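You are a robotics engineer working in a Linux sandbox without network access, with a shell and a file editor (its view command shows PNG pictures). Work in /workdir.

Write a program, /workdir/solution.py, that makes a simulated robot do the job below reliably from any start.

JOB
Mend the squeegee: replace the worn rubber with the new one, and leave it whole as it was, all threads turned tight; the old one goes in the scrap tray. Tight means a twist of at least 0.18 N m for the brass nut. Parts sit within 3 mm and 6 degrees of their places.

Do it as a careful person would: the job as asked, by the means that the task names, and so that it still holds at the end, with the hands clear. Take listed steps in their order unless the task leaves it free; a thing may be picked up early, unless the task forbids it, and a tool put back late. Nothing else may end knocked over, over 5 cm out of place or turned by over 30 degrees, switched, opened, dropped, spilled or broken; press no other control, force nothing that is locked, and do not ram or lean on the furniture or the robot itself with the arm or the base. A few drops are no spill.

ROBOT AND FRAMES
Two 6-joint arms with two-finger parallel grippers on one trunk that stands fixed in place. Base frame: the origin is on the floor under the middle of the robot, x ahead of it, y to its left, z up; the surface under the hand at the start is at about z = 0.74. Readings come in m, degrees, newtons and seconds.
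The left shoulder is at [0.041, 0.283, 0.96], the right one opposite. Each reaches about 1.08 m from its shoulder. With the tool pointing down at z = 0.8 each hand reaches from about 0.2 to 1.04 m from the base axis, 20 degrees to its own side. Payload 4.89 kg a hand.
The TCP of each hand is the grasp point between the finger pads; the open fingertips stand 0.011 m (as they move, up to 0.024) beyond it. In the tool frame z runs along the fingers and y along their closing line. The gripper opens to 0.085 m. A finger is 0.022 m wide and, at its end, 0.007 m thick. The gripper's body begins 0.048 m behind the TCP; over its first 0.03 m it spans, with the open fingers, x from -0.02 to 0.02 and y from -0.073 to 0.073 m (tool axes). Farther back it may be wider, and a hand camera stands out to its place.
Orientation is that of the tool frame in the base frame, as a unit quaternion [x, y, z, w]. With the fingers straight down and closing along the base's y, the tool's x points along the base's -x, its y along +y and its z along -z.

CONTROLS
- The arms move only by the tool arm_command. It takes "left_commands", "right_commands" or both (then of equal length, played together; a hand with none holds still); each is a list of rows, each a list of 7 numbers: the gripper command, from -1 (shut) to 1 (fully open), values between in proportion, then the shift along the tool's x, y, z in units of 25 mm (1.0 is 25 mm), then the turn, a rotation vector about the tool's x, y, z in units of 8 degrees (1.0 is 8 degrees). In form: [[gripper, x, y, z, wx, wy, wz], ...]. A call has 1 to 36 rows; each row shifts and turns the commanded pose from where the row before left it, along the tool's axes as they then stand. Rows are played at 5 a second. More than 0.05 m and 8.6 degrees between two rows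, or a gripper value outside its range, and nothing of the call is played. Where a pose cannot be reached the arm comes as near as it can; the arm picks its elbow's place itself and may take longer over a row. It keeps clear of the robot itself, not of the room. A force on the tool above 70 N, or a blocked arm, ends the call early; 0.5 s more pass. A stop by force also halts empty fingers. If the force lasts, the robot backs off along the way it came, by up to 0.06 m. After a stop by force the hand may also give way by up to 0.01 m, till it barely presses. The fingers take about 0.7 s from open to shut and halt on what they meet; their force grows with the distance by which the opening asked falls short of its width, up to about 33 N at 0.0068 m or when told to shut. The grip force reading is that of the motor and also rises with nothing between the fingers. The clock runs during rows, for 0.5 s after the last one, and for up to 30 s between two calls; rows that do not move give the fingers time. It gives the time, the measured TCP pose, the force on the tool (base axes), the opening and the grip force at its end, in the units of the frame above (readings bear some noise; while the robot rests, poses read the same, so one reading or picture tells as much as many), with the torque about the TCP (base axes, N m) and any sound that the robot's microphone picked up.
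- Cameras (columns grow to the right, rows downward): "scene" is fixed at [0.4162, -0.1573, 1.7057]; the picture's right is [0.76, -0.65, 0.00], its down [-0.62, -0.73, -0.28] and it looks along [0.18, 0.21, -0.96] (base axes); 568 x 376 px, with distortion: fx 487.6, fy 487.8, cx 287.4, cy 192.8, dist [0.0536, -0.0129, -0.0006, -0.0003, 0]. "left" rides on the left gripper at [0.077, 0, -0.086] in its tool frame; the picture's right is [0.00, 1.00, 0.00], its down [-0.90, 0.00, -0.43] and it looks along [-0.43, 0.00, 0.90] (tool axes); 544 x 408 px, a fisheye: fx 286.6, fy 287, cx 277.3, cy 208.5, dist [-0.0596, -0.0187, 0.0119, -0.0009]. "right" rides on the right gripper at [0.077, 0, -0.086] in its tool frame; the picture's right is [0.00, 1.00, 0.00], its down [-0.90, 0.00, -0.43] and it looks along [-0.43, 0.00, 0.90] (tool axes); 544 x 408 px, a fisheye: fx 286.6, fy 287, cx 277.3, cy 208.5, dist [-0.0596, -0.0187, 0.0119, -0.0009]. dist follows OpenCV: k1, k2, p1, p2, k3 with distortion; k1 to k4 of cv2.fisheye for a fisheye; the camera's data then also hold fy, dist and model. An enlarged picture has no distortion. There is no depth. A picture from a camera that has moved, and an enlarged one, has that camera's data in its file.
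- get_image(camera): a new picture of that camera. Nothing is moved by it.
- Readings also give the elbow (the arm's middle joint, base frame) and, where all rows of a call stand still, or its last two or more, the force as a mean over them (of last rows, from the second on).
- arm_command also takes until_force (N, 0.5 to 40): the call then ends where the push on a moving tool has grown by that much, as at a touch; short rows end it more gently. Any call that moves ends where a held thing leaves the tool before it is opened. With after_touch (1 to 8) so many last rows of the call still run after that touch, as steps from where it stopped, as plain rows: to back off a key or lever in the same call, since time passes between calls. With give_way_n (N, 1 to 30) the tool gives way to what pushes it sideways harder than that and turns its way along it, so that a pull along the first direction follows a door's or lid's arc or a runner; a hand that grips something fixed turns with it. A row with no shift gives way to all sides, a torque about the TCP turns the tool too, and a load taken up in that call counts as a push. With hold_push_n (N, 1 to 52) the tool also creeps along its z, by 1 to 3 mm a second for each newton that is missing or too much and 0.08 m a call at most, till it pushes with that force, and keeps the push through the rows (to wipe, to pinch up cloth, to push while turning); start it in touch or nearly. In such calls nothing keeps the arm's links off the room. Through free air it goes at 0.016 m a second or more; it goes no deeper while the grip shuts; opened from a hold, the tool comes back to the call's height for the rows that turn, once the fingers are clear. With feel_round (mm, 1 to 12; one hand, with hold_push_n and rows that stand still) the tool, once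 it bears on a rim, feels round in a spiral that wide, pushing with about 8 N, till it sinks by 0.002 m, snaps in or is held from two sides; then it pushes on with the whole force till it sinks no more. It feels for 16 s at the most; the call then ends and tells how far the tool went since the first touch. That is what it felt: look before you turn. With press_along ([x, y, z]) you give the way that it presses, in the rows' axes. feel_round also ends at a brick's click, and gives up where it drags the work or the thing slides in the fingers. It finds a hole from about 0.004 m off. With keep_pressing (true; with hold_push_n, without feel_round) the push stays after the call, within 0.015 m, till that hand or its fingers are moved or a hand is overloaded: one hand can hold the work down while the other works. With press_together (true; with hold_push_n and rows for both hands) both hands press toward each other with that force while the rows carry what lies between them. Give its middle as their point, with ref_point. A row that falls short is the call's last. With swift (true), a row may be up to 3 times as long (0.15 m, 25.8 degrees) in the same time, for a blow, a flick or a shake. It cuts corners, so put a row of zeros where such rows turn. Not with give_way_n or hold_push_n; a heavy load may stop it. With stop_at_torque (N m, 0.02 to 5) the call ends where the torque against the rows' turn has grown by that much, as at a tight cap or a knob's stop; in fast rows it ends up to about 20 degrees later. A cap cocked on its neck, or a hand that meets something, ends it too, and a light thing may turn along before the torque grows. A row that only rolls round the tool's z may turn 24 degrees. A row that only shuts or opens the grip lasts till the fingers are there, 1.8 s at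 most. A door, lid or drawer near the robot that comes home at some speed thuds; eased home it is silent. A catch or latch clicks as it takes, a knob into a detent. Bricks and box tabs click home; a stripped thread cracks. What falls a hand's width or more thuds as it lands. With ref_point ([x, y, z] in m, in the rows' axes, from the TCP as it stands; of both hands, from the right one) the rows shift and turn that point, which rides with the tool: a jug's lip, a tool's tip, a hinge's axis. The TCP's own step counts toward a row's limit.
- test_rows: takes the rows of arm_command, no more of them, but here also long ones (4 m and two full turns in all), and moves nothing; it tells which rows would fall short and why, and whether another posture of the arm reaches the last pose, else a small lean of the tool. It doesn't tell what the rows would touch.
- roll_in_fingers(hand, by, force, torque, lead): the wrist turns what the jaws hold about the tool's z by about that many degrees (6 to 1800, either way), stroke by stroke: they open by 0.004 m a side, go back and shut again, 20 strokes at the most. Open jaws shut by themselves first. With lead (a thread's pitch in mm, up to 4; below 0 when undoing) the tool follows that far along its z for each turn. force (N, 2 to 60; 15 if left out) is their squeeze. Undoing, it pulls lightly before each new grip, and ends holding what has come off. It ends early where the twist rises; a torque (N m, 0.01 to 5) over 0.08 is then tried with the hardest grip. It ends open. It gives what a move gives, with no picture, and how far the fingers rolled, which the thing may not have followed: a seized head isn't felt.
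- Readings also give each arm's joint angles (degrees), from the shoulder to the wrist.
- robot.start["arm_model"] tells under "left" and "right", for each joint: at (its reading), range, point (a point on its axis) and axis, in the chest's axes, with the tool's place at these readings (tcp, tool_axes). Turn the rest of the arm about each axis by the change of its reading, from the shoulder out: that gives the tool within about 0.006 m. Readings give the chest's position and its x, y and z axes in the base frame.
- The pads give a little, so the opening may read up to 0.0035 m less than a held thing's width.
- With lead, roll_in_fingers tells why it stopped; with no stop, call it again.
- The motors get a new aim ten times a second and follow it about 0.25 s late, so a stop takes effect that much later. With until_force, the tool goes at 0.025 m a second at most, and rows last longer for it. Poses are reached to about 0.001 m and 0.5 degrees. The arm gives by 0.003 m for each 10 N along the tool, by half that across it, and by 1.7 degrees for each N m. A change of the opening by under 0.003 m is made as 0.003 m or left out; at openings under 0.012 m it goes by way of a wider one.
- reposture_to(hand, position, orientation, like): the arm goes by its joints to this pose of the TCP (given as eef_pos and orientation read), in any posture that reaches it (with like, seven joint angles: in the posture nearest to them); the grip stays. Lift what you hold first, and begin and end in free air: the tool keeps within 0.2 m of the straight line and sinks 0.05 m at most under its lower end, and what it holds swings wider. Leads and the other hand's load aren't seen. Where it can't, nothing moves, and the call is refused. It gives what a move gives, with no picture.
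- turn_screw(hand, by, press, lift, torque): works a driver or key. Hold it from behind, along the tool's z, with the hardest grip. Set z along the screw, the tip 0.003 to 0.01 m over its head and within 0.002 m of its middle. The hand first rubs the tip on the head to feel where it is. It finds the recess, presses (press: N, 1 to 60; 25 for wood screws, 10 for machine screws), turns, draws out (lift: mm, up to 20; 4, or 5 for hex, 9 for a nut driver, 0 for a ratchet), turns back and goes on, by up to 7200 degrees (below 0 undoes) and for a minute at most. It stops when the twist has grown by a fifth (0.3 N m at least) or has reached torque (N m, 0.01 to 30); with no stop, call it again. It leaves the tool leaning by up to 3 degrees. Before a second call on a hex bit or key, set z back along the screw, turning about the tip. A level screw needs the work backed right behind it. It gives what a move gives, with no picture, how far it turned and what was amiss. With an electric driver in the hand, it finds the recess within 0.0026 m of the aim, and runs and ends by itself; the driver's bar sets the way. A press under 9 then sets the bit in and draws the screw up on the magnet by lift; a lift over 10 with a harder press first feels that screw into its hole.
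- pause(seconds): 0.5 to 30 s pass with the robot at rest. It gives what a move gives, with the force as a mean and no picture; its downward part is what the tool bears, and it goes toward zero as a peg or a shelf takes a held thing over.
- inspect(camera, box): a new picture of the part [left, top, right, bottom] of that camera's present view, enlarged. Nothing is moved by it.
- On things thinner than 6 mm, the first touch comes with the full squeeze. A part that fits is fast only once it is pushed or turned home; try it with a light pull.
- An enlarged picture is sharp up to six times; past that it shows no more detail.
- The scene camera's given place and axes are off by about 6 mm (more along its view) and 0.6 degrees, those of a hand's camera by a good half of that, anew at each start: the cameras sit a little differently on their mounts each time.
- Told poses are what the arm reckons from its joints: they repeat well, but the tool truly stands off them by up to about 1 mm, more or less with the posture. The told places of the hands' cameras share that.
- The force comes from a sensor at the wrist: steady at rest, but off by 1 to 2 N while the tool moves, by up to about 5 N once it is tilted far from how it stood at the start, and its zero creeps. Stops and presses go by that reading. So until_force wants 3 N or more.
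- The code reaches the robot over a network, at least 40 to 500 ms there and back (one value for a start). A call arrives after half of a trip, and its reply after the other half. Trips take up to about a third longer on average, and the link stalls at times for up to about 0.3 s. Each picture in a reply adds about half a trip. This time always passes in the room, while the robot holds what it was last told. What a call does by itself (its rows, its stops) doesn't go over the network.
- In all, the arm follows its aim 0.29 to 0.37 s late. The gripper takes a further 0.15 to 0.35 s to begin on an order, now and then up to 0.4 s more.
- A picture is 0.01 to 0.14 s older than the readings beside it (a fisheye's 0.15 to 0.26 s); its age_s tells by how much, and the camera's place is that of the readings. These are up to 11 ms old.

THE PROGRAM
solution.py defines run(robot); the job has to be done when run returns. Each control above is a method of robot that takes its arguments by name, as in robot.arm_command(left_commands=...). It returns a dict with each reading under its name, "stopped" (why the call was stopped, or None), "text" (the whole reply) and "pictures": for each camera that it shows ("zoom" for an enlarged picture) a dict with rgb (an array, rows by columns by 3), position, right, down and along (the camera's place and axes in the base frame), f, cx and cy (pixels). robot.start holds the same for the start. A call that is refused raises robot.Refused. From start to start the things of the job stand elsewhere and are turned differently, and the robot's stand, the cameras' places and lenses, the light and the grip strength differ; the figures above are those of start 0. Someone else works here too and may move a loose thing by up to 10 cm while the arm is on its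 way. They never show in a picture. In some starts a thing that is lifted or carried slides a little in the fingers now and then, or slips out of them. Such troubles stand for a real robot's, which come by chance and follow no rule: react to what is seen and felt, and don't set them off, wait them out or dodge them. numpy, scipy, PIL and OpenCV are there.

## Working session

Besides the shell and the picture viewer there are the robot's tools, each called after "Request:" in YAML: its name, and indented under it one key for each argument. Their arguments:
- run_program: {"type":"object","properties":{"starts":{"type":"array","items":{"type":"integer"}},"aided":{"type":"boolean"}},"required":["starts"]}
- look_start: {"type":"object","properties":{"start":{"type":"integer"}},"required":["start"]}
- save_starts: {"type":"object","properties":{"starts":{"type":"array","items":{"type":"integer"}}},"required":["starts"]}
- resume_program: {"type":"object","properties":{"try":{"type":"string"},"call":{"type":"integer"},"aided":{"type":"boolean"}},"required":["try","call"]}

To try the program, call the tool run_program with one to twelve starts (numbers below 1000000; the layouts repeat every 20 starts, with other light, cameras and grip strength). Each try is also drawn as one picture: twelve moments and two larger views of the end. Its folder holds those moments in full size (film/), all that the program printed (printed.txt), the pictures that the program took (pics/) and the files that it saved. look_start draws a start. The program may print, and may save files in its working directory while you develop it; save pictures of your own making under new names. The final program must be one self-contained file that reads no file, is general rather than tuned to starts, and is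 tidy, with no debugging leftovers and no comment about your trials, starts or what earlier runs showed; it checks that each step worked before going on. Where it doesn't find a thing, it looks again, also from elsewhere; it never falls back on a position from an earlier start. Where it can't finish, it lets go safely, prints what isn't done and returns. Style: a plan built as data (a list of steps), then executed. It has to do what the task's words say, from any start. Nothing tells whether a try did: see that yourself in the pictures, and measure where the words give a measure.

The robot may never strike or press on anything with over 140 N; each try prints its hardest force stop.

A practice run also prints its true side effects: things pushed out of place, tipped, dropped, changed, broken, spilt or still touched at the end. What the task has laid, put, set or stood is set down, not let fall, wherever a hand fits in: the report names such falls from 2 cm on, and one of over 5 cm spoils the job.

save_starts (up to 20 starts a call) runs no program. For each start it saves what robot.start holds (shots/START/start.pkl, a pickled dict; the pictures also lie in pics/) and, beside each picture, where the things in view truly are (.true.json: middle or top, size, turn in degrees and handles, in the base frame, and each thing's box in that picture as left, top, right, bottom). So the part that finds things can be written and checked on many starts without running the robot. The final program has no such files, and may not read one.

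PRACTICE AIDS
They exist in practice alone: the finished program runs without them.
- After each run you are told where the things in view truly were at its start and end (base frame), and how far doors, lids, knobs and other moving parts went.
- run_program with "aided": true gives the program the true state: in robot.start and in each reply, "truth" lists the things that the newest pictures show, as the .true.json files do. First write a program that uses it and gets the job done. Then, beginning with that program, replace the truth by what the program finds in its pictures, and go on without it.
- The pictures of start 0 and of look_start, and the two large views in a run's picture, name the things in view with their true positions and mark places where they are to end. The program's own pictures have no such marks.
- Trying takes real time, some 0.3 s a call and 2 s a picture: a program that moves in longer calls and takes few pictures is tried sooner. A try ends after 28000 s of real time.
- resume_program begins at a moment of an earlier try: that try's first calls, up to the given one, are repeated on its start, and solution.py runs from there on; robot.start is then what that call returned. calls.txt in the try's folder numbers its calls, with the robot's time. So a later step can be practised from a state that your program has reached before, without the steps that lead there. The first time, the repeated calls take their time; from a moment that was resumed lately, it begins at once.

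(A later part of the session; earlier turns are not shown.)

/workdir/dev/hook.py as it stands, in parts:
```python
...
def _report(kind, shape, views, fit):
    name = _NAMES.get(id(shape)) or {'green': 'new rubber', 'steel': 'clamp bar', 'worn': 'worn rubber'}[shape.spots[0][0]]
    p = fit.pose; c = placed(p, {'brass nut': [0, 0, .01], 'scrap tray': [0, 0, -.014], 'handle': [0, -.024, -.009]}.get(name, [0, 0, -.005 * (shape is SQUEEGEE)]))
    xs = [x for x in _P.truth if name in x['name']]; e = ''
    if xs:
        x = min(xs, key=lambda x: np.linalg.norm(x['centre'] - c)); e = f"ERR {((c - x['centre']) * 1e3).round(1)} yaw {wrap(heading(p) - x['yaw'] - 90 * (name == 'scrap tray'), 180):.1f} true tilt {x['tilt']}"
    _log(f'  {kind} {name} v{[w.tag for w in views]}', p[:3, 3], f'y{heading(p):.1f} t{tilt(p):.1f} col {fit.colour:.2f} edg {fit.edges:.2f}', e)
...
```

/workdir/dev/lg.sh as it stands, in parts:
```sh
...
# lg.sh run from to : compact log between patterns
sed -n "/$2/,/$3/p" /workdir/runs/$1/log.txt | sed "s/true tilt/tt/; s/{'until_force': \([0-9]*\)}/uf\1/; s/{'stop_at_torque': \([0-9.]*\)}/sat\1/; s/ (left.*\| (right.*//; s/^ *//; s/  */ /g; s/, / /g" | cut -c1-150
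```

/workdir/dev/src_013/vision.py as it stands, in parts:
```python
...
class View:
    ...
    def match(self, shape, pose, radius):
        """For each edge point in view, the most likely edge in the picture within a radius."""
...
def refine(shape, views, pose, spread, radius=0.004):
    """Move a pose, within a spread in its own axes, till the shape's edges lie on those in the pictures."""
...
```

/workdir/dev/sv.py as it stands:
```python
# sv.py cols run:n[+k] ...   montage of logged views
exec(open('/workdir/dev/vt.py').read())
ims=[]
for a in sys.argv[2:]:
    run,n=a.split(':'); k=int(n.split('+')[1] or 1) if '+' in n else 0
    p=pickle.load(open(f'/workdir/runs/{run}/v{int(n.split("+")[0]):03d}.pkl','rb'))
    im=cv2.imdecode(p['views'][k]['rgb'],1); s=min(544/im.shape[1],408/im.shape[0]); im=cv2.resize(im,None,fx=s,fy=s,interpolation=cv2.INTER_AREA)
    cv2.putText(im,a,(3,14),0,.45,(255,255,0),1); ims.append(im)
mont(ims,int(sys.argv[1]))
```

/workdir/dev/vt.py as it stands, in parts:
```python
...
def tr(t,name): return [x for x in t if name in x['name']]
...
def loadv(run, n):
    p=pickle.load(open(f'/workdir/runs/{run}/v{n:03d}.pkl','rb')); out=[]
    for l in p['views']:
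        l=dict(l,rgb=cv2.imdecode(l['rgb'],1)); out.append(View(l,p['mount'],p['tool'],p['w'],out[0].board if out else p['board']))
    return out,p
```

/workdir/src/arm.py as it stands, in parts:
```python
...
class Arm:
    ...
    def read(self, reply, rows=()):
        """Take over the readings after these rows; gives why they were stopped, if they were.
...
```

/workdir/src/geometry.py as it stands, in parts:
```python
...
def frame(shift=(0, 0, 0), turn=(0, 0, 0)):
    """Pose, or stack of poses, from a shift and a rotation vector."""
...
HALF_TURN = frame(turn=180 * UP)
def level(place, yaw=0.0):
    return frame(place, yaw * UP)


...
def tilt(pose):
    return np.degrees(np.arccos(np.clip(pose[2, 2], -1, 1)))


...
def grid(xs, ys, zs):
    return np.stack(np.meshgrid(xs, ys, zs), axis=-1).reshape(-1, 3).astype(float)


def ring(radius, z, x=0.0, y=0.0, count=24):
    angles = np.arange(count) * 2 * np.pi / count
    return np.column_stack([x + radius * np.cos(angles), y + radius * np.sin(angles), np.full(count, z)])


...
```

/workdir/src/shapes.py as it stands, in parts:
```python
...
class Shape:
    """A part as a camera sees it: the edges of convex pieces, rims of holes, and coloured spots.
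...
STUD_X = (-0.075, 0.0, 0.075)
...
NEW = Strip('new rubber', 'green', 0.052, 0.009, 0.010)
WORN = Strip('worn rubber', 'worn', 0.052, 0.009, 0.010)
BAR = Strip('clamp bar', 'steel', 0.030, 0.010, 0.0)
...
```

```bash
cd /workdir && F='s/true tilt/tt/; s/{.until_force.: \([0-9]*\)}/uf\1/; s/{.stop_at_torque.: \([0-9.]*\)}/sat/; s/ (left.*\| (right.*//; s/^ *//; s/  */ /g; s/, / /g'; for x in "3 1" "3 2" "5 2" "10 1" "10 2"; do set -- $x; echo "# $x"; sed -n "/== put nut $2/,/== [pw]/p" runs/014_start$1/log.txt | grep -m1 -A7 "force': 3} STOP" | sed "$F" | cut -c1-140; done; echo; sed -n "/== take nut 3/,/== lift/p" runs/014_start1/log.txt | sed "$F" | cut -c1-130 | sed -n '4,9p;26,66p'
```

```text
# 3 1
.457 1085s l n13 [0.6303 0.1335 0.8129] y117.7 t0.1 w 0.0141 f [0.7 1.0 1.3] tz 0.05 uf3 STOP8
.458 1086s l n3 [0.6303 0.1336 0.8128] y117.7 t0.3 w 0.0141 f [0.6 1.2 3.4] tz 0.05 
.459 1089s l n11 [0.6302 0.1336 0.8098] y-104.7 t0.4 w 0.0141 f [0.2 0.9 -2.3] tz 0.07 sat 
.460 1093s l n10 [0.6298 0.1334 0.812 ] y75.5 t0.4 w 0.0442 f [0.4 0.3 -0.2] tz 0.03 
.461 1098s l n9 [0.6301 0.1347 0.8116] y-105.1 t0.2 w 0.0141 f [1.9 3.2 0.0] tz 0.07 sat 
.462 1101s l n10 [0.6301 0.1334 0.8111] y75.3 t0.2 w 0.0442 f [0.4 0.0 0.8] tz 0.04 
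.463 1105s l n9 [0.6303 0.1343 0.8104] y-104.7 t0.0 w 0.0141 f [-0.4 2.5 0.4] tz 0.07 sat 
.464 1109s l n10 [0.6304 0.1338 0.8106] y75.5 t0.1 w 0.0442 f [0.5 -0.4 -0.1] tz 0.05 
# 3 2
.386 918s l n13 [0.6306 0.0593 0.814 ] y117.9 t0.2 w 0.0141 f [0.2 -0.8 0.7] tz 0.05 uf3 STOP6
.387 919s l n3 [0.6306 0.0593 0.8139] y117.9 t0.2 w 0.0141 f [0.0 -0.3 3.2] tz 0.05 
.388 922s l n11 [0.63 0.0585 0.8124] y-110.6 t0.3 w 0.0141 f [-0.1 -0.9 0.4] tz 0.04 sat 
.389 926s l n10 [0.6299 0.0585 0.8125] y69.4 t0.2 w 0.0442 f [0.4 -0.1 0.7] tz 0.04 
.390 929s l n9 [0.6304 0.0593 0.812 ] y-111.2 t0.3 w 0.0141 f [0.1 0.3 3.3] tz 0.07 sat 
.391 933s l n10 [0.6303 0.0593 0.812 ] y69.1 t0.1 w 0.0442 f [0.3 -0.8 0.1] tz 0.04 
.392 937s l n9 [0.6299 0.0587 0.8115] y-111.3 t0.2 w 0.0141 f [0.1 -0.2 3.3] tz 0.07 sat 
.393 940s l n10 [0.6299 0.0587 0.8115] y69.1 t0.0 w 0.0442 f [0.4 -0.2 0.6] tz 0.05 
# 5 2
.397 880s l n13 [0.7285 0.0595 0.8125] y116.8 t0.3 w 0.0141 f [-1.5 0.5 1.0] tz 0.03 uf3 STOP7
.398 882s l n3 [0.7284 0.0596 0.8113] y116.8 t0.3 w 0.0141 f [-1.2 0.1 0.2] tz 0.03 
.399 885s l n11 [0.7283 0.0593 0.8095] y-107.8 t0.2 w 0.0141 f [-0.9 -0.3 -2.3] tz 0.05 sat 
.400 888s l n10 [0.7286 0.059 0.8111] y72.0 t0.3 w 0.044 f [-1.4 0.2 0.3] tz 0.02 
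.401 891s l n9 [0.7286 0.0591 0.8106] y-108.4 t0.2 w 0.0141 f [-1.0 0.3 3.3] tz 0.04 sat 
.402 895s l n10 [0.728 0.0593 0.8096] y71.7 t0.3 w 0.044 f [-1.2 0.2 0.4] tz 0.03 
.403 898s l n9 [0.7281 0.0596 0.8093] y-108.3 t0.3 w 0.0141 f [-0.5 0.1 0.4] tz 0.05 sat 
.404 901s l n10 [0.728 0.0594 0.8093] y72.0 t0.3 w 0.044 f [-0.9 -0.1 0.6] tz 0.01 
# 10 1
.439 979s l n13 [0.6298 0.1339 0.8131] y118.8 t0.6 w 0.0139 f [0.0 -0.5 -0.1] tz 0.04 uf3 STOP6
.440 981s l n3 [0.6297 0.1339 0.8124] y118.8 t0.6 w 0.0139 f [-0.4 -0.2 -0.1] tz 0.05 
.441 984s l n11 [0.6295 0.1342 0.811 ] y-104.2 t0.8 w 0.0139 f [-0.1 0.5 -3.4] tz 0.07 sat 
.442 987s l n10 [0.6299 0.134 0.8115] y75.5 t0.2 w 0.0441 f [-0.5 0.0 -0.7] tz 0.03 
.443 991s l n9 [0.6298 0.1343 0.8111] y-104.8 t0.1 w 0.0139 f [0.5 0.0 -0.2] tz 0.05 sat 
.444 995s l n10 [0.6299 0.1342 0.8113] y75.5 t0.2 w 0.0441 f [-0.5 -0.1 -0.3] tz 0.02 
.445 999s l n9 [0.6297 0.1341 0.8107] y-105.0 t0.1 w 0.0139 f [-0.3 0.0 2.7] tz 0.07 sat 
.446 1002s l n10 [0.6298 0.1341 0.8097] y75.5 t0.1 w 0.0441 f [-0.3 -0.2 -0.3] tz 0.04 
# 10 2
.375 837s l n13 [0.6289 0.0595 0.8106] y118.7 t0.3 w 0.0139 f [-0.2 -0.7 -2.1] tz 0.04 uf3 STOP7
.376 838s l n3 [0.6291 0.0595 0.8106] y118.7 t0.3 w 0.0139 f [-0.2 0.2 2.2] tz 0.04 
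.377 841s l n11 [0.6289 0.0595 0.8099] y-110.8 t0.4 w 0.0139 f [-0.3 -0.1 2.9] tz 0.07 sat 
.378 844s l n10 [0.629 0.0596 0.809 ] y69.4 t0.1 w 0.0441 f [0.0 -0.3 -0.2] tz 0.01 
.379 849s l n9 [0.6291 0.0598 0.8084] y-110.7 t0.5 w 0.0139 f [-0.1 -0.2 -0.4] tz 0.06 sat 
.380 853s l n10 [0.6291 0.0597 0.8086] y69.2 t0.1 w 0.0441 f [-0.1 0.0 -0.4] tz 0.04 
.381 856s l n9 [0.629 0.0594 0.8082] y-111.1 t0.0 w 0.0139 f [-0.6 -0.1 2.3] tz 0.05 sat 
.382 860s l n10 [0.6288 0.0596 0.8078] y69.0 t0.4 w 0.0441 f [-0.2 -0.1 -0.1] tz 0.04 

search brass nut v[20 21] [ 0.6291 -0.0652 0.7782] y-89.8 t0.0 col 0.99 edg 0.98 ERR [ 1.1 -0.2 -0.8] yaw 0.2 tt 0
.145 341s r n25 [ 0.629 -0.0663 0.8535] y-89.8 t0.3 w 0.0439 f [-1.0 -0.6 1.0] tz 0.0 
.146 343s r n9 [ 0.629 -0.0651 0.8184] y-89.8 t0.3 w 0.0439 f [-0.2 0.0 0.7] tz 0.03 uf4 
.147 345s r n5 [ 0.629 -0.0653 0.8062] y-89.8 t0.3 w 0.0439 f [-0.5 0.3 1.1] tz 0.02 uf4 
.148 349s r n10 [ 0.629 -0.0653 0.8066] y110.5 t0.1 w 0.0127 f [0.0 0.3 0.8] tz -0.02 
.149 352s r n10 [ 0.6288 -0.0653 0.8075] y-69.2 t0.1 w 0.0439 f [-0.5 -0.1 0.7] tz 0.0 
.166 411s r n9 [ 0.6283 -0.0646 0.8128] y110.8 t0.1 w 0.0127 f [-1.0 -0.3 2.4] tz 0.01 
.167 414s r n10 [ 0.628 -0.0648 0.8109] y-69.5 t0.4 w 0.0439 f [-0.9 0.1 1.0] tz 0.01 
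.168 418s r n9 [ 0.6283 -0.0646 0.8114] y110.9 t0.1 w 0.0127 f [-0.5 0.3 0.5] tz -0.02 
.169 421s r n10 [ 0.6281 -0.0647 0.8113] y-69.2 t0.1 w 0.0439 f [-0.1 0.2 1.0] tz 0.0 
.170 424s r n9 [ 0.6284 -0.0649 0.8116] y110.5 t0.2 w 0.0127 f [2.0 -0.6 0.6] tz -0.02 
.171 428s r n10 [ 0.628 -0.0649 0.8114] y-69.4 t0.3 w 0.0439 f [-1.6 0.3 0.7] tz 0.0 
.172 431s r n9 [ 0.6281 -0.0648 0.8116] y110.4 t0.1 w 0.0127 f [-1.2 0.1 0.7] tz 0.01 
.173 432s r n3 [ 0.6281 -0.0646 0.8149] y110.4 t0.1 w 0.0127 f [-0.6 0.6 -0.1] tz 0.01 
.174 433s r n1 [ 0.6281 -0.0646 0.8149] y110.4 t0.1 w 0.0127 f [-0.8 0.5 -0.3] tz 0.01 
.175 435s r n3 [ 0.6286 -0.0646 0.8267] y110.0 t0.2 w 0.004 f [-1.1 -0.5 0.3] tz 0.01 uf12 
.176 437s r n9 [ 0.5213 -0.066 0.8272] y90.1 t0.3 w 0.0036 f [-0.5 0.3 0.3] tz 0.02 
!! FAILED Failed('the part slipped out of the fingers')
== let go and look again (call 176 437s)
.177 439s r n1 [ 0.5212 -0.0661 0.8271] y90.1 t0.4 w 0.016 f [-0.9 -0.6 1.3] tz 0.01 
.178 440s r n4 [ 0.5211 -0.0663 0.8621] y90.1 t0.4 w 0.016 f [-1.1 0.4 0.5] tz 0.0 
.179 444s r n14 [0.6099 0.0103 0.9182] y-0.0 t0.3 w 0.0852 f [-0.4 0.0 0.4] tz 0.01 
search handle v[22] [0.6295 0.0093 0.7787] y-90.1 t0.0 col 0.76 edg 0.39 ERR [ 1.5 -1.6 -0.3] yaw -0.1 tt 0
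.181 448s r n14 [0.6096 0.0095 0.8688] y89.7 t0.3 w 0.0852 f [-0.7 0.2 1.5] tz 0.02 
search handle v[22 23] [0.6297 0.0103 0.7787] y-90.0 t0.0 col 0.76 edg 0.43 ERR [ 1.7 -0.7 -0.3] yaw 0.0 tt 0
== take nut 3 off (call 182 448s)
.183 452s r n3 [ 0.6298 -0.0058 0.8547] y89.8 t0.0 w 0.0445 f [-1.2 0.4 1.5] tz 0.01 
.186 454s r n4 [ 0.6299 -0.0752 0.8534] y89.8 t0.0 w 0.0445 f [-0.9 0.1 0.4] tz 0.01 
search brass nut v[24 25] [ 0.632 -0.07 0.7839] y-173.8 t0.0 col -0.40 edg 0.24 ERR [111. -4. 31.9] yaw -83.8 tt 0
best handle v[24 25] [0.6287 0.0102 0.7787] y-89.7 t0.0 col 0.15 edg 0.97 ERR [ 0.7 -0.9 -0.3] yaw 0.3 tt 0
.189 458s r n6 [ 0.52 -0.0068 0.8534] y90.8 t0.2 w 0.0445 f [-1.0 0.7 0.4] tz 0.0 
.192 460s r n4 [ 0.5202 -0.0763 0.854 ] y90.8 t0.2 w 0.0445 f [-1.0 -0.1 0.5] tz 0.01 
search brass nut v[26 27] [ 0.5213 -0.0677 0.7849] y89.4 t0.0 col 0.40 edg 0.35 ERR [ 0.3 -1.7 32.9] yaw -0.6 tt 0
.195 463s r n5 [ 0.4705 -0.067 0.9282] y90.2 t0.2 w 0.0848 f [-1.0 0.3 -0.2] tz 0.0 
search brass nut v[28] [ 0.5237 -0.0647 0.7441] y89.8 t0.0 col 0.42 edg 0.58 ERR [ 2.7 1.3 -7.9] yaw -0.2 tt 0
refine brass nut v[28] [ 0.5238 -0.0645 0.7437] y89.9 t0.0 col 0.42 edg 0.58 ERR [ 2.8 1.5 -8.3] yaw -0.1 tt 0
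.197 466s r n6 [ 0.5239 -0.064 0.8536] y114.8 t0.3 w 0.0848 f [-1.4 -0.3 0.5] tz 0.02 
search brass nut v[28 29] [ 0.5221 -0.0665 0.752 ] y-90.1 t0.0 col 0.68 edg 0.52 ERR [ 1.1 -0.5 -0. ] yaw -0.1 tt 0
refine brass nut v[28 29] [ 0.5221 -0.0664 0.7519] y-90.1 t0.0 col 0.68 edg 0.52 ERR [ 1.1 -0.4 -0.1] yaw -0.1 tt 0
.199 469s r n6 [ 0.5214 -0.0065 0.8539] y90.2 t0.2 w 0.0436 f [-1.7 -0.3 0.2] tz 0.01 
.202 471s r n4 [ 0.5222 -0.0766 0.8537] y89.8 t0.1 w 0.0436 f [-0.7 0.2 0.3] tz 0.01 
search brass nut v[30 31] [ 0.5219 -0.0662 0.7508] y-90.6 t0.0 col 0.97 edg 0.97 ERR [ 0.9 -0.2 -1.2] yaw -0.6 tt 0
.205 473s r n3 [ 0.5216 -0.0661 0.8533] y89.4 t0.2 w 0.0296 f [-1.2 -0.5 1.4] tz 0.02 
.206 478s r n16 [ 0.5218 -0.0667 0.7898] y89.4 t0.1 w 0.0296 f [-1.4 0.1 1.2] tz 0.01 uf4 
.207 479s r n4 [ 0.5222 -0.0657 0.7779] y89.4 t0.4 w 0.0296 f [-1.4 0.8 0.9] tz 0.01 uf4 
.208 480s r n1 [ 0.5222 -0.0658 0.7779] y89.4 t0.3 w 0.014 f [-1.5 1.0 0.9] tz 0.01 
.209 483s r n9 [ 0.5221 -0.0658 0.8229] y89.4 t0.3 w 0.014 f [-0.9 0.1 -0.4] tz -0.01 uf12 
```

```bash
cd /workdir && cat > dev/f.sh <<'E'
#!/bin/bash
sed 's/true tilt/tt/; s/{.until_force.: \([0-9]*\)}/uf\1/; s/{.stop_at_torque.: \([0-9.]*\)}/sat/; s/ (left.*\| (right.*//; s/^ *//; s/  */ /g; s/, / /g' | cut -c1-${1:-135}
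E
chmod +x dev/f.sh; grep -A42 "does not lie on" runs/014_start7/log.txt | dev/f.sh | tail -36; python dev/sv.py 3 014_start7:50 014_start7:51 014_start5:47 014_start5:49 014_start8:65 014_start8:68+
```

```text
== put the new rubber on the studs (call 317 799s)
.318 803s r n4 [0.5887 0.0116 0.928 ] y89.7 t0.1 w 0.0848 f [0.3 -0.9 -0.1] tz 0.04 
search new rubber v[54] [0.6388 0.0118 0.7728] y-90.7 t5.3 col 0.96 edg 0.51 ERR [-0.2 0.8 -0.2] yaw -0.7 tt 7
refine new rubber v[54] [0.6393 0.0111 0.7727] y-90.0 t0.0 col 0.87 edg 0.38 ERR [ 0.3 0.1 -0.3] yaw 0.0 tt 7
.320 806s r n6 [0.6386 0.0116 0.8575] y114.5 t0.4 w 0.0848 f [0.3 0.5 0.9] tz 0.04 
search new rubber v[54 55] [0.6385 0.0117 0.7733] y-90.2 t5.9 col 0.95 edg 0.63 ERR [-0.5 0.7 0.3] yaw -0.2 tt 7
refine new rubber v[54 55] [0.6387 0.0118 0.7777] y-90.4 t0.0 col 0.85 edg 0.49 ERR [-0.3 0.8 4.7] yaw -0.4 tt 7
.322 810s r n9 [0.6384 0.0117 0.8588] y64.7 t0.1 w 0.0848 f [-0.2 -1.3 -0.2] tz 0.02 
search new rubber v[55 56] [0.6384 0.0116 0.7728] y-90.2 t6.4 col 0.95 edg 0.74 ERR [-0.6 0.6 -0.2] yaw -0.2 tt 7
refine new rubber v[55 56] [0.6386 0.0115 0.7767] y-90.4 t0.0 col 0.86 edg 0.54 ERR [-0.4 0.5 3.7] yaw -0.4 tt 7
.324 814s r n6 [0.6445 0.0183 0.8526] y89.7 t6.3 w 0.0648 f [0.9 -0.2 -0.3] tz 0.01 
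.325 817s r n13 [0.6406 0.0145 0.8048] y89.7 t6.3 w 0.0648 f [0.4 -0.9 -0.7] tz 0.02 uf4 
.326 819s r n5 [0.6397 0.0138 0.7927] y89.7 t6.3 w 0.0648 f [0.8 -1.1 0.3] tz 0.0 uf4 
.327 822s r n1 [0.6402 0.0134 0.7945] y89.8 t6.6 w 0.0504 f [-0.1 -0.2 4.2] tz 0.06 
.328 824s r n8 [0.6397 0.013 0.8294] y89.9 t6.4 w 0.05 f [-0.1 -0.5 -1.7] tz 0.02 uf12 
.329 826s r n5 [0.6935 0.0259 0.821 ] y90.2 t0.3 w 0.05 f [0.4 -0.7 -1.4] tz 0.02 
best handle v[57 57 57] [0.6283 0.0113 0.7778] y-90.2 t0.0 col 0.63 edg 1.00 ERR [-0.7 1.4 -1.2] yaw -0.2 tt 0
.333 832s r n6 [0.6384 0.0107 0.8208] y89.7 t0.7 w 0.05 f [0.5 0.0 -1.5] tz 0.01 
refine new rubber v[58 58 58] [0.6373 0.0108 0.7978] y-90.3 t0.6 col 0.59 edg 0.94 ERR [-0.7 0.8 -1.2] yaw -0.3 tt 1
.337 835s r n3 [0.6389 0.0117 0.8224] y89.7 t0.8 w 0.05 f [-0.2 -0.4 -2.1] tz 0.0 
.338 837s r n4 [0.6395 0.0113 0.8222] y89.7 t0.8 w 0.05 f [0.6 -0.4 -1.3] tz 0.05 
.339 839s r n6 [0.6398 0.0116 0.8135] y89.7 t0.8 w 0.05 f [0.3 -0.5 -1.5] tz 0.02 uf4 STOP5
.340 841s r n4 [0.6396 0.0113 0.8225] y90.2 t1.1 w 0.05 f [0.2 -0.7 -1.3] tz 0.01 
.341 842s r n5 [0.6944 0.0261 0.8225] y89.8 t0.8 w 0.05 f [0.6 -0.7 -1.2] tz 0.02 
best handle v[59 59 59] [0.6284 0.0115 0.7777] y-90.3 t0.0 col 0.62 edg 1.00 ERR [-0.6 1.6 -1.3] yaw -0.3 tt 0
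.345 849s r n6 [0.6391 0.0116 0.8225] y89.8 t0.8 w 0.05 f [0.2 0.0 -0.8] tz 0.03 
refine new rubber v[60 60 60] [0.6384 0.0116 0.7999] y-90.3 t0.3 col 0.60 edg 0.95 ERR [-0.6 0.6 -0.1] yaw -0.3 tt 0
.349 852s r n3 [0.6392 0.0116 0.8221] y89.8 t0.8 w 0.05 f [0.3 0.2 -1.0] tz 0.03 
.350 854s r n6 [0.6392 0.0115 0.8038] y89.8 t1.3 w 0.05 f [0.7 -0.3 -0.8] tz 0.03 uf4 
.351 857s r n13 [0.6394 0.0114 0.7963] y89.8 t1.3 w 0.05 f [0.9 -0.3 -0.3] tz 0.02 uf3 STOP13
.352 859s r n1 [0.6394 0.0114 0.7963] y89.8 t1.4 w 0.062 f [0.6 -0.5 -0.2] tz 0.02 
.353 861s r n4 [0.6394 0.0119 0.8313] y89.8 t1.3 w 0.062 f [0.5 -0.6 0.1] tz -0.03 
.354 863s r n6 [0.5881 0.0108 0.9284] y89.8 t0.4 w 0.0848 f [1.0 -0.2 -0.6] tz 0.03 
search new rubber v[61] [0.6396 0.0109 0.7623] y-90.3 t2.1 col 0.95 edg 0.65 ERR [ 0.6 0.9 -1.7] yaw -0.3 tt 0
refine new rubber v[61] [0.6393 0.0107 0.7633] y-90.4 t0.0 col 0.96 edg 0.65 ERR [ 0.3 0.7 -0.7] yaw -0.4 tt 0
.356 866s r n6 [0.6392 0.011 0.8529] y114.5 t0.1 w 0.0848 f [0.5 -1.0 -0.3] tz 0.03 
```

View /workdir/v/a.png

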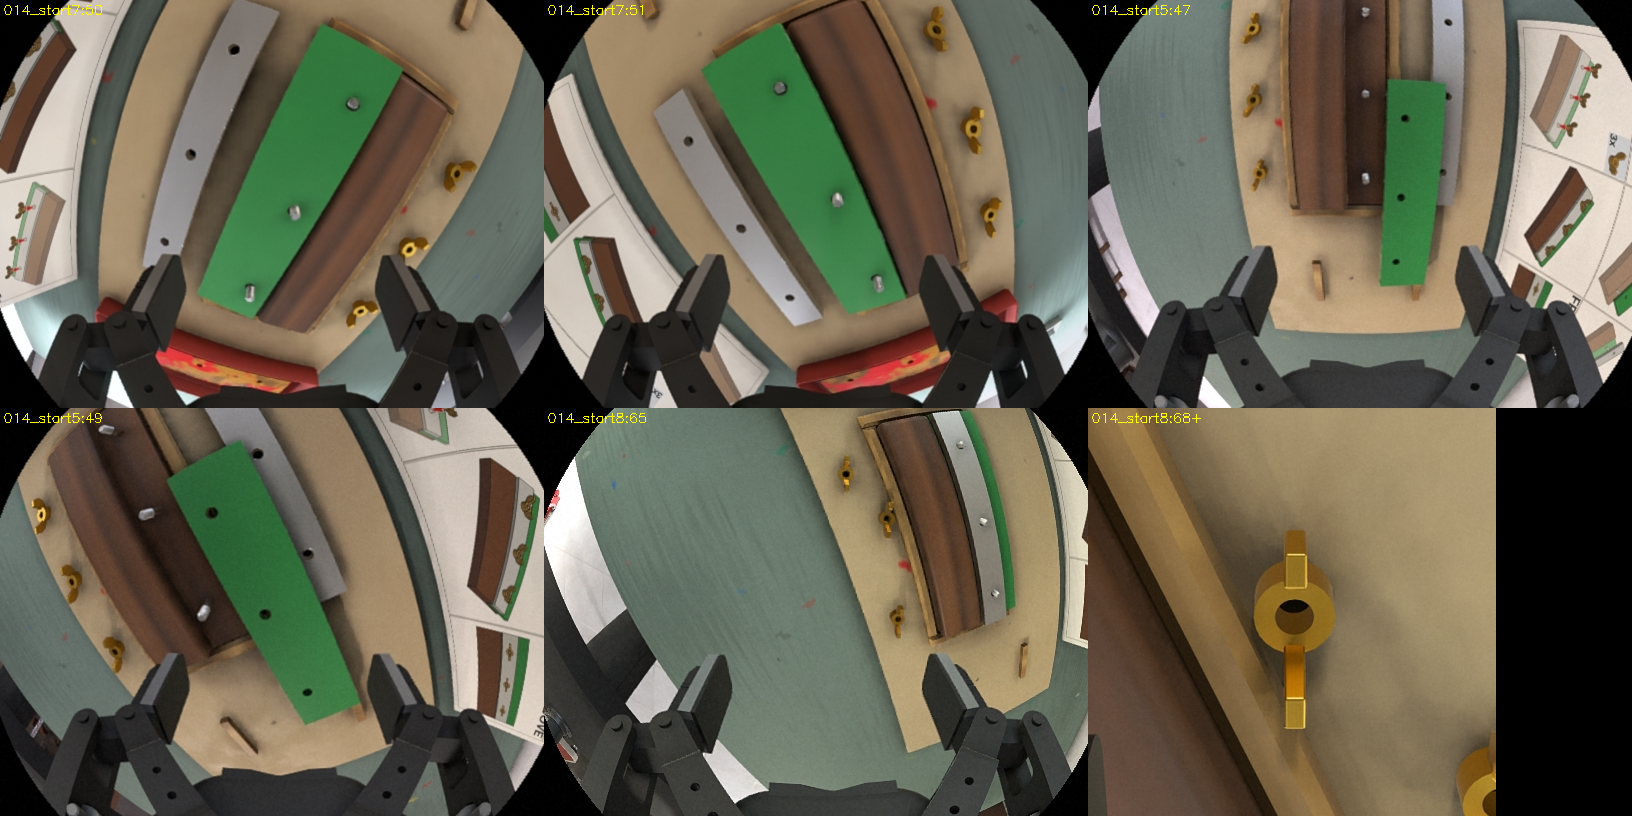

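```bash
cd /workdir && cat > dev/t19.py <<'E'
exec(open('/workdir/dev/vt.py').read())
import re
for S in (NEW,WORN):
    def model(r, toponly):
        top, half = .0045, .026
        return Shape([grid([-.11,.11],[-half,half],[top-1e-4 if toponly else -top, top])], S.shape.spots, rims=[ring(r, top, x,-.01) for x in STUD_X], spacing=.005)
    M={'box4':model(.004,0),'box3.5':model(.0035,0),'top3.5':model(.0035,1)}
    res={k:[] for k in M}
    for d in sorted(glob.glob('runs/014_start*')):
        run=os.path.basename(d); seen=set()
        for l in open(d+'/log.txt'):
            m=re.match(r'\s+search '+S.name+r' v\[(\d+), (\d+)\] \[.*?\] y(\S+)',l)
            if not m or m[1]==m[2] or len(seen)>5: continue
            seen.add(m[1]); a,p=loadv(run,int(m[1])); b,p=loadv(run,int(m[2])); t=tr(p['truth'],S.name)[0]
            if t['tilt']: continue
            true=level(t['centre'],t['yaw'])
            for k,sh in M.items():
                f=refine(sh,[a[0],b[0]],true@frame([.001,.001,.001]),BAR.spread); g=refine(sh,[a[0],b[0]],true@HALF_TURN,BAR.spread)
                res[k].append([f.edges,f.edges-g.edges,*((f.pose[:3,3]-true[:3,3])*1e3),tilt(f.pose)])
    for k,r in res.items():
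        r=np.array(r); print(S.name,k,len(r),'edges min/10%/med',np.percentile(r[:,0],[0,10,50]).round(2),'lead min',r[:,1].min().round(2),'mean',r[:,2:].mean(0).round(2),'sd',r[:,2:].std(0).round(2),'max',abs(r[:,2:]).max(0).round(1))
E
python dev/t19.py; grep -h "search handle" runs/01[134]_start*/log.txt | sed 's/.*search handle //; s/\] \[.*col/] col/; s/true.*//' | awk '{print}' | tr -s ' ' | paste - - | cut -c1-150 | awk 'NR<=70' | sed 's/ERR //g; s/yaw //g' | head -48
```

```text
new rubber box4 18 edges min/10%/med [0.68 0.69 0.74] lead min 0.09 mean [ 0.1   0.23 -0.52  0.81] sd [0.69 0.38 0.67 0.36] max [1.5 0.8 2.1 1.5]
new rubber box3.5 18 edges min/10%/med [0.53 0.6  0.79] lead min -0.04 mean [-0.06  0.07 -0.11  1.35] sd [0.71 0.38 1.26 1.37] max [1.3 0.6 3.4 6. ]
new rubber top3.5 18 edges min/10%/med [0.64 0.73 0.85] lead min -0.02 mean [-0.21 -0.03  0.47  1.64] sd [0.86 0.47 1.77 2.46] max [1.9 1.2 5.  7.6]
worn rubber box4 47 edges min/10%/med [0.56 0.62 0.69] lead min -0.01 mean [-0.14 -0.04 -0.27  1.02] sd [0.62 0.48 1.05 1.14] max [1.5 1.1 4.7 7.6]
worn rubber box3.5 47 edges min/10%/med [0.45 0.6  0.78] lead min -0.1 mean [-0.13 -0.02 -0.18  0.87] sd [0.61 0.43 0.96 0.86] max [1.4 0.9 3.6 5.3]
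worn rubber top3.5 47 edges min/10%/med [0.62 0.7  0.81] lead min -0.09 mean [-0.29 -0.05  0.24  0.99] sd [0.67 0.49 1.21 1.67] max [1.9 1.5 4.2 6.9]
v[21, 21, 21] col 0.60 edg 0.92 [48.8 -1.1 -1. ] -0.3 	v[28, 28, 28] col 0.66 edg 0.94 [-0.5 -0.3 -0.1] -0.3 
v[22] col 0.77 edg 0.41 [ 0.3 -0.1 -0.2] -0.4 	v[22, 23] col 0.76 edg 0.42 [ 0.3 -0.6 -0.2] -0.3 
v[29] col 0.74 edg 0.45 [ 0.7 0.1 -0.2] 0.6 	v[29, 30] col 0.75 edg 0.50 [ 0.6 -0.3 -0.2] 0.6 
v[42] col 0.70 edg 0.49 [ 0.7 -0. -0.2] 0.6 	v[42, 43] col 0.75 edg 0.50 [ 0.6 -0.5 -0.2] 0.6 
v[48] col 0.72 edg 0.48 [ 0.5 -0.2 -0.2] 0.6 	v[48, 49] col 0.77 edg 0.46 [ 0.5 -0.5 -0.2] 0.7 
v[51] col 0.70 edg 0.47 [ 0.9 0.3 -0.2] 0.6 	v[51, 52] col 0.76 edg 0.48 [ 0.9 -0.5 -0.2] 0.5 
v[57] col 0.71 edg 0.45 [ 0.5 0.1 -0.2] 0.5 	v[57, 58] col 0.77 edg 0.44 [ 0.5 -0.4 -0.2] 0.6 
v[63] col 0.70 edg 0.53 [ 0.6 -0.1 -0.2] 0.6 	v[63, 64] col 0.76 edg 0.52 [ 0.6 -0.4 -0.2] 0.6 
v[25] col 0.75 edg 0.49 [ 1.3 0.7 -0.3] -0.1 	v[25, 26] col 0.74 edg 0.43 [ 1.9 0. -0.3] -0.0 
v[38] col 0.66 edg 0.50 [ 1.1 0.8 -0.3] -0.2 	v[38, 39] col 0.72 edg 0.46 [ 1.7 -0.3 -0.3] -0.1 
v[44] col 0.65 edg 0.45 [ 1.1 0.8 -0.3] -0.1 	v[44, 45] col 0.73 edg 0.45 [ 1.8 1.4 -0.3] -0.0 
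v[50] col 0.70 edg 0.50 [-0.1 1.5 0.2] -0.1 	v[50, 51] col 0.70 edg 0.57 [0.3 2.1 0.2] -0.1 
v[57] col 0.70 edg 0.49 [-0.4 1.6 0.2] -0.1 	v[57, 58] col 0.69 edg 0.52 [0.1 2.3 0.2] -0.2 
v[64] col 0.73 edg 0.52 [-0.3 1.4 0.2] -0.0 	v[64, 65] col 0.70 edg 0.56 [0.1 2.2 0.2] -0.1 
v[22] col 0.74 edg 0.45 [-0.1 0.6 -0.6] 0.4 	v[22, 23] col 0.74 edg 0.47 [-0.2 0. -0.6] 0.5 
v[31] col 0.76 edg 0.47 [-0. 0.6 -0.6] 0.4 	v[31, 32] col 0.75 edg 0.51 [-0. -0.4 -0.6] 0.3 
v[44] col 0.69 edg 0.49 [ 0.1 0.2 -0.6] 0.3 	v[44, 45] col 0.73 edg 0.54 [ 0.1 -0.3 -0.6] 0.2 
v[50] col 0.72 edg 0.46 [ 0.2 0.4 -0.6] 0.4 	v[50, 51] col 0.76 edg 0.46 [ 0.1 -0.3 -0.6] 0.4 
v[56] col 0.72 edg 0.47 [ 0.1 0.4 -0.6] 0.3 	v[56, 57] col 0.75 edg 0.50 [-0. -0.4 -0.6] 0.4 
v[59] col 0.68 edg 0.44 [ 0. -0. -0.6] 0.4 	v[59, 60] col 0.77 edg 0.47 [ 0. -0.4 -0.6] 0.3 
v[65] col 0.69 edg 0.51 [-0. 7. -0.6] 0.3 	v[65, 66] col 0.77 edg 0.51 [ 0. -0.5 -0.6] 0.3 
v[15] col 0.78 edg 0.43 [-1.1 1. -1. ] -0.1 	v[15, 16] col 0.80 edg 0.40 [-1.1 1.7 -1. ] -0.0 
v[19] col 0.78 edg 0.47 [-0.8 0.9 -1. ] -0.1 	v[19, 20] col 0.78 edg 0.47 [-0.6 1.3 -1. ] -0.1 
v[23] col 0.79 edg 0.44 [-1. 0.7 -1. ] 0.1 	v[23, 24] col 0.79 edg 0.43 [-0.9 1.5 -1. ] 0.1 
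v[27] col 0.77 edg 0.43 [-0.7 0.8 -1. ] -0.3 	v[27, 28] col 0.76 edg 0.44 [-0.6 1.1 -1. ] -0.3 
v[31] col 0.79 edg 0.41 [-0.8 0.5 -1. ] 0.1 	v[31, 32] col 0.80 edg 0.43 [-0.8 1.4 -1. ] 0.2 
v[15] col 0.65 edg 0.33 [ -1. -15.7 -1. ] -0.0 	v[15, 16] col 0.72 edg 0.47 [-1.3 -0.9 -1. ] 0.3 
v[29] col 0.69 edg 0.42 [-0.6 -2.1 -1. ] 0.4 	v[29, 30] col 0.68 edg 0.48 [-0.3 -1.8 -1. ] 0.3 
v[66] col 0.62 edg 0.41 [ 0.3 -2.1 -1. ] 0.5 	v[66, 67] col 0.66 edg 0.48 [ 0.6 -1.7 -1. ] 0.4 
v[77] col 0.62 edg 0.50 [ 0.4 -1.2 -1. ] 0.4 	v[77, 78] col 0.63 edg 0.50 [ 0.8 -0.3 -1. ] 0.4 
v[84] col 0.60 edg 0.40 [ 0.6 -1.8 -1. ] 0.6 	v[84, 85] col 0.63 edg 0.51 [ 0.7 0. -1. ] 0.5 
v[91] col 0.65 edg 0.45 [-0.1 -2. -1. ] 0.6 	v[91, 92] col 0.64 edg 0.41 [ 0.5 -1.8 -1. ] 0.4 
v[111] col 0.67 edg 0.47 [ 0.3 -2. -1. ] 0.4 	v[111, 112] col 0.67 edg 0.52 [ 0.5 -1.8 -1. ] 0.4 
v[18] col 0.75 edg 0.43 [ 0.2 -0.6 -0.9] -0.1 	v[18, 19] col 0.74 edg 0.50 [ 0.2 0.1 -0.9] -0.1 
v[26] col 0.69 edg 0.39 [-0.5 -7. -0.9] -0.2 	v[26, 27] col 0.74 edg 0.49 [-0.4 0.4 -0.9] -0.2 
v[70] col 0.76 edg 0.46 [ 0.1 -0.8 -0.9] -0.6 	v[70, 71] col 0.76 edg 0.44 [ 0.4 0. -0.9] -0.3 
v[84] col 0.71 edg 0.38 [ 0.1 0.3 -0.9] 0.6 	v[84, 85] col 0.76 edg 0.47 [ 0.5 0.9 -0.9] 0.7 
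v[90] col 0.71 edg 0.49 [ 0.4 0.5 -0.9] 0.5 	v[90, 91] col 0.74 edg 0.48 [ 0.5 1.1 -0.9] 0.6 
v[31] col 0.77 edg 0.59 [ 0.2 5.6 -0.3] 0.4 	v[31, 32] col 0.77 edg 0.60 [ 0.1 -1.4 -0.3] 0.3 
v[78] col 0.70 edg 0.50 [ 0.3 0.4 -0.3] 1.2 	v[78, 79] col 0.77 edg 0.36 [ 0.1 0.7 -0.3] 1.2 
v[92] col 0.70 edg 0.48 [ 0.6 -0.9 -0.3] 1.2 	v[92, 93] col 0.72 edg 0.41 [ 0.6 6.3 -0.3] 1.4 
v[96] col 0.71 edg 0.45 [ 0.6 -0.9 -0.3] 1.2 	v[96, 97] col 0.80 edg 0.39 [ 0.5 -0.2 -0.3] 1.5 
v[22] col 0.76 edg 0.39 [ 1.5 -1.6 -0.3] -0.1 	v[22, 23] col 0.76 edg 0.43 [ 1.7 -0.7 -0.3] 0.0 
v[42] col 0.72 edg 0.57 [ 1.6 -2. -0.3] -0.1 	v[42, 43] col 0.70 edg 0.54 [ 1.8 -2.4 -0.3] -0.1 
v[48] col 0.74 edg 0.53 [ 1.6 4.4 -0.3] -0.1 	v[48, 49] col 0.70 edg 0.54 [ 1.9 -2.3 -0.3] -0.1 
v[54] col 0.74 edg 0.57 [ 1.5 4.6 -0.3] -0.1 	v[54, 55] col 0.72 edg 0.50 [ 1.8 -2.2 -0.3] -0.1 
v[60] col 0.74 edg 0.53 [ 1.7 -1.5 -0.3] -0.1 	v[60, 61] col 0.71 edg 0.58 [ 1.8 -2.3 -0.3] -0.2 
v[66] col 0.72 edg 0.57 [ 1.8 -1.9 -0.3] -0.1 	v[66, 67] col 0.71 edg 0.59 [ 1.9 -2.3 -0.3] -0.2 
```

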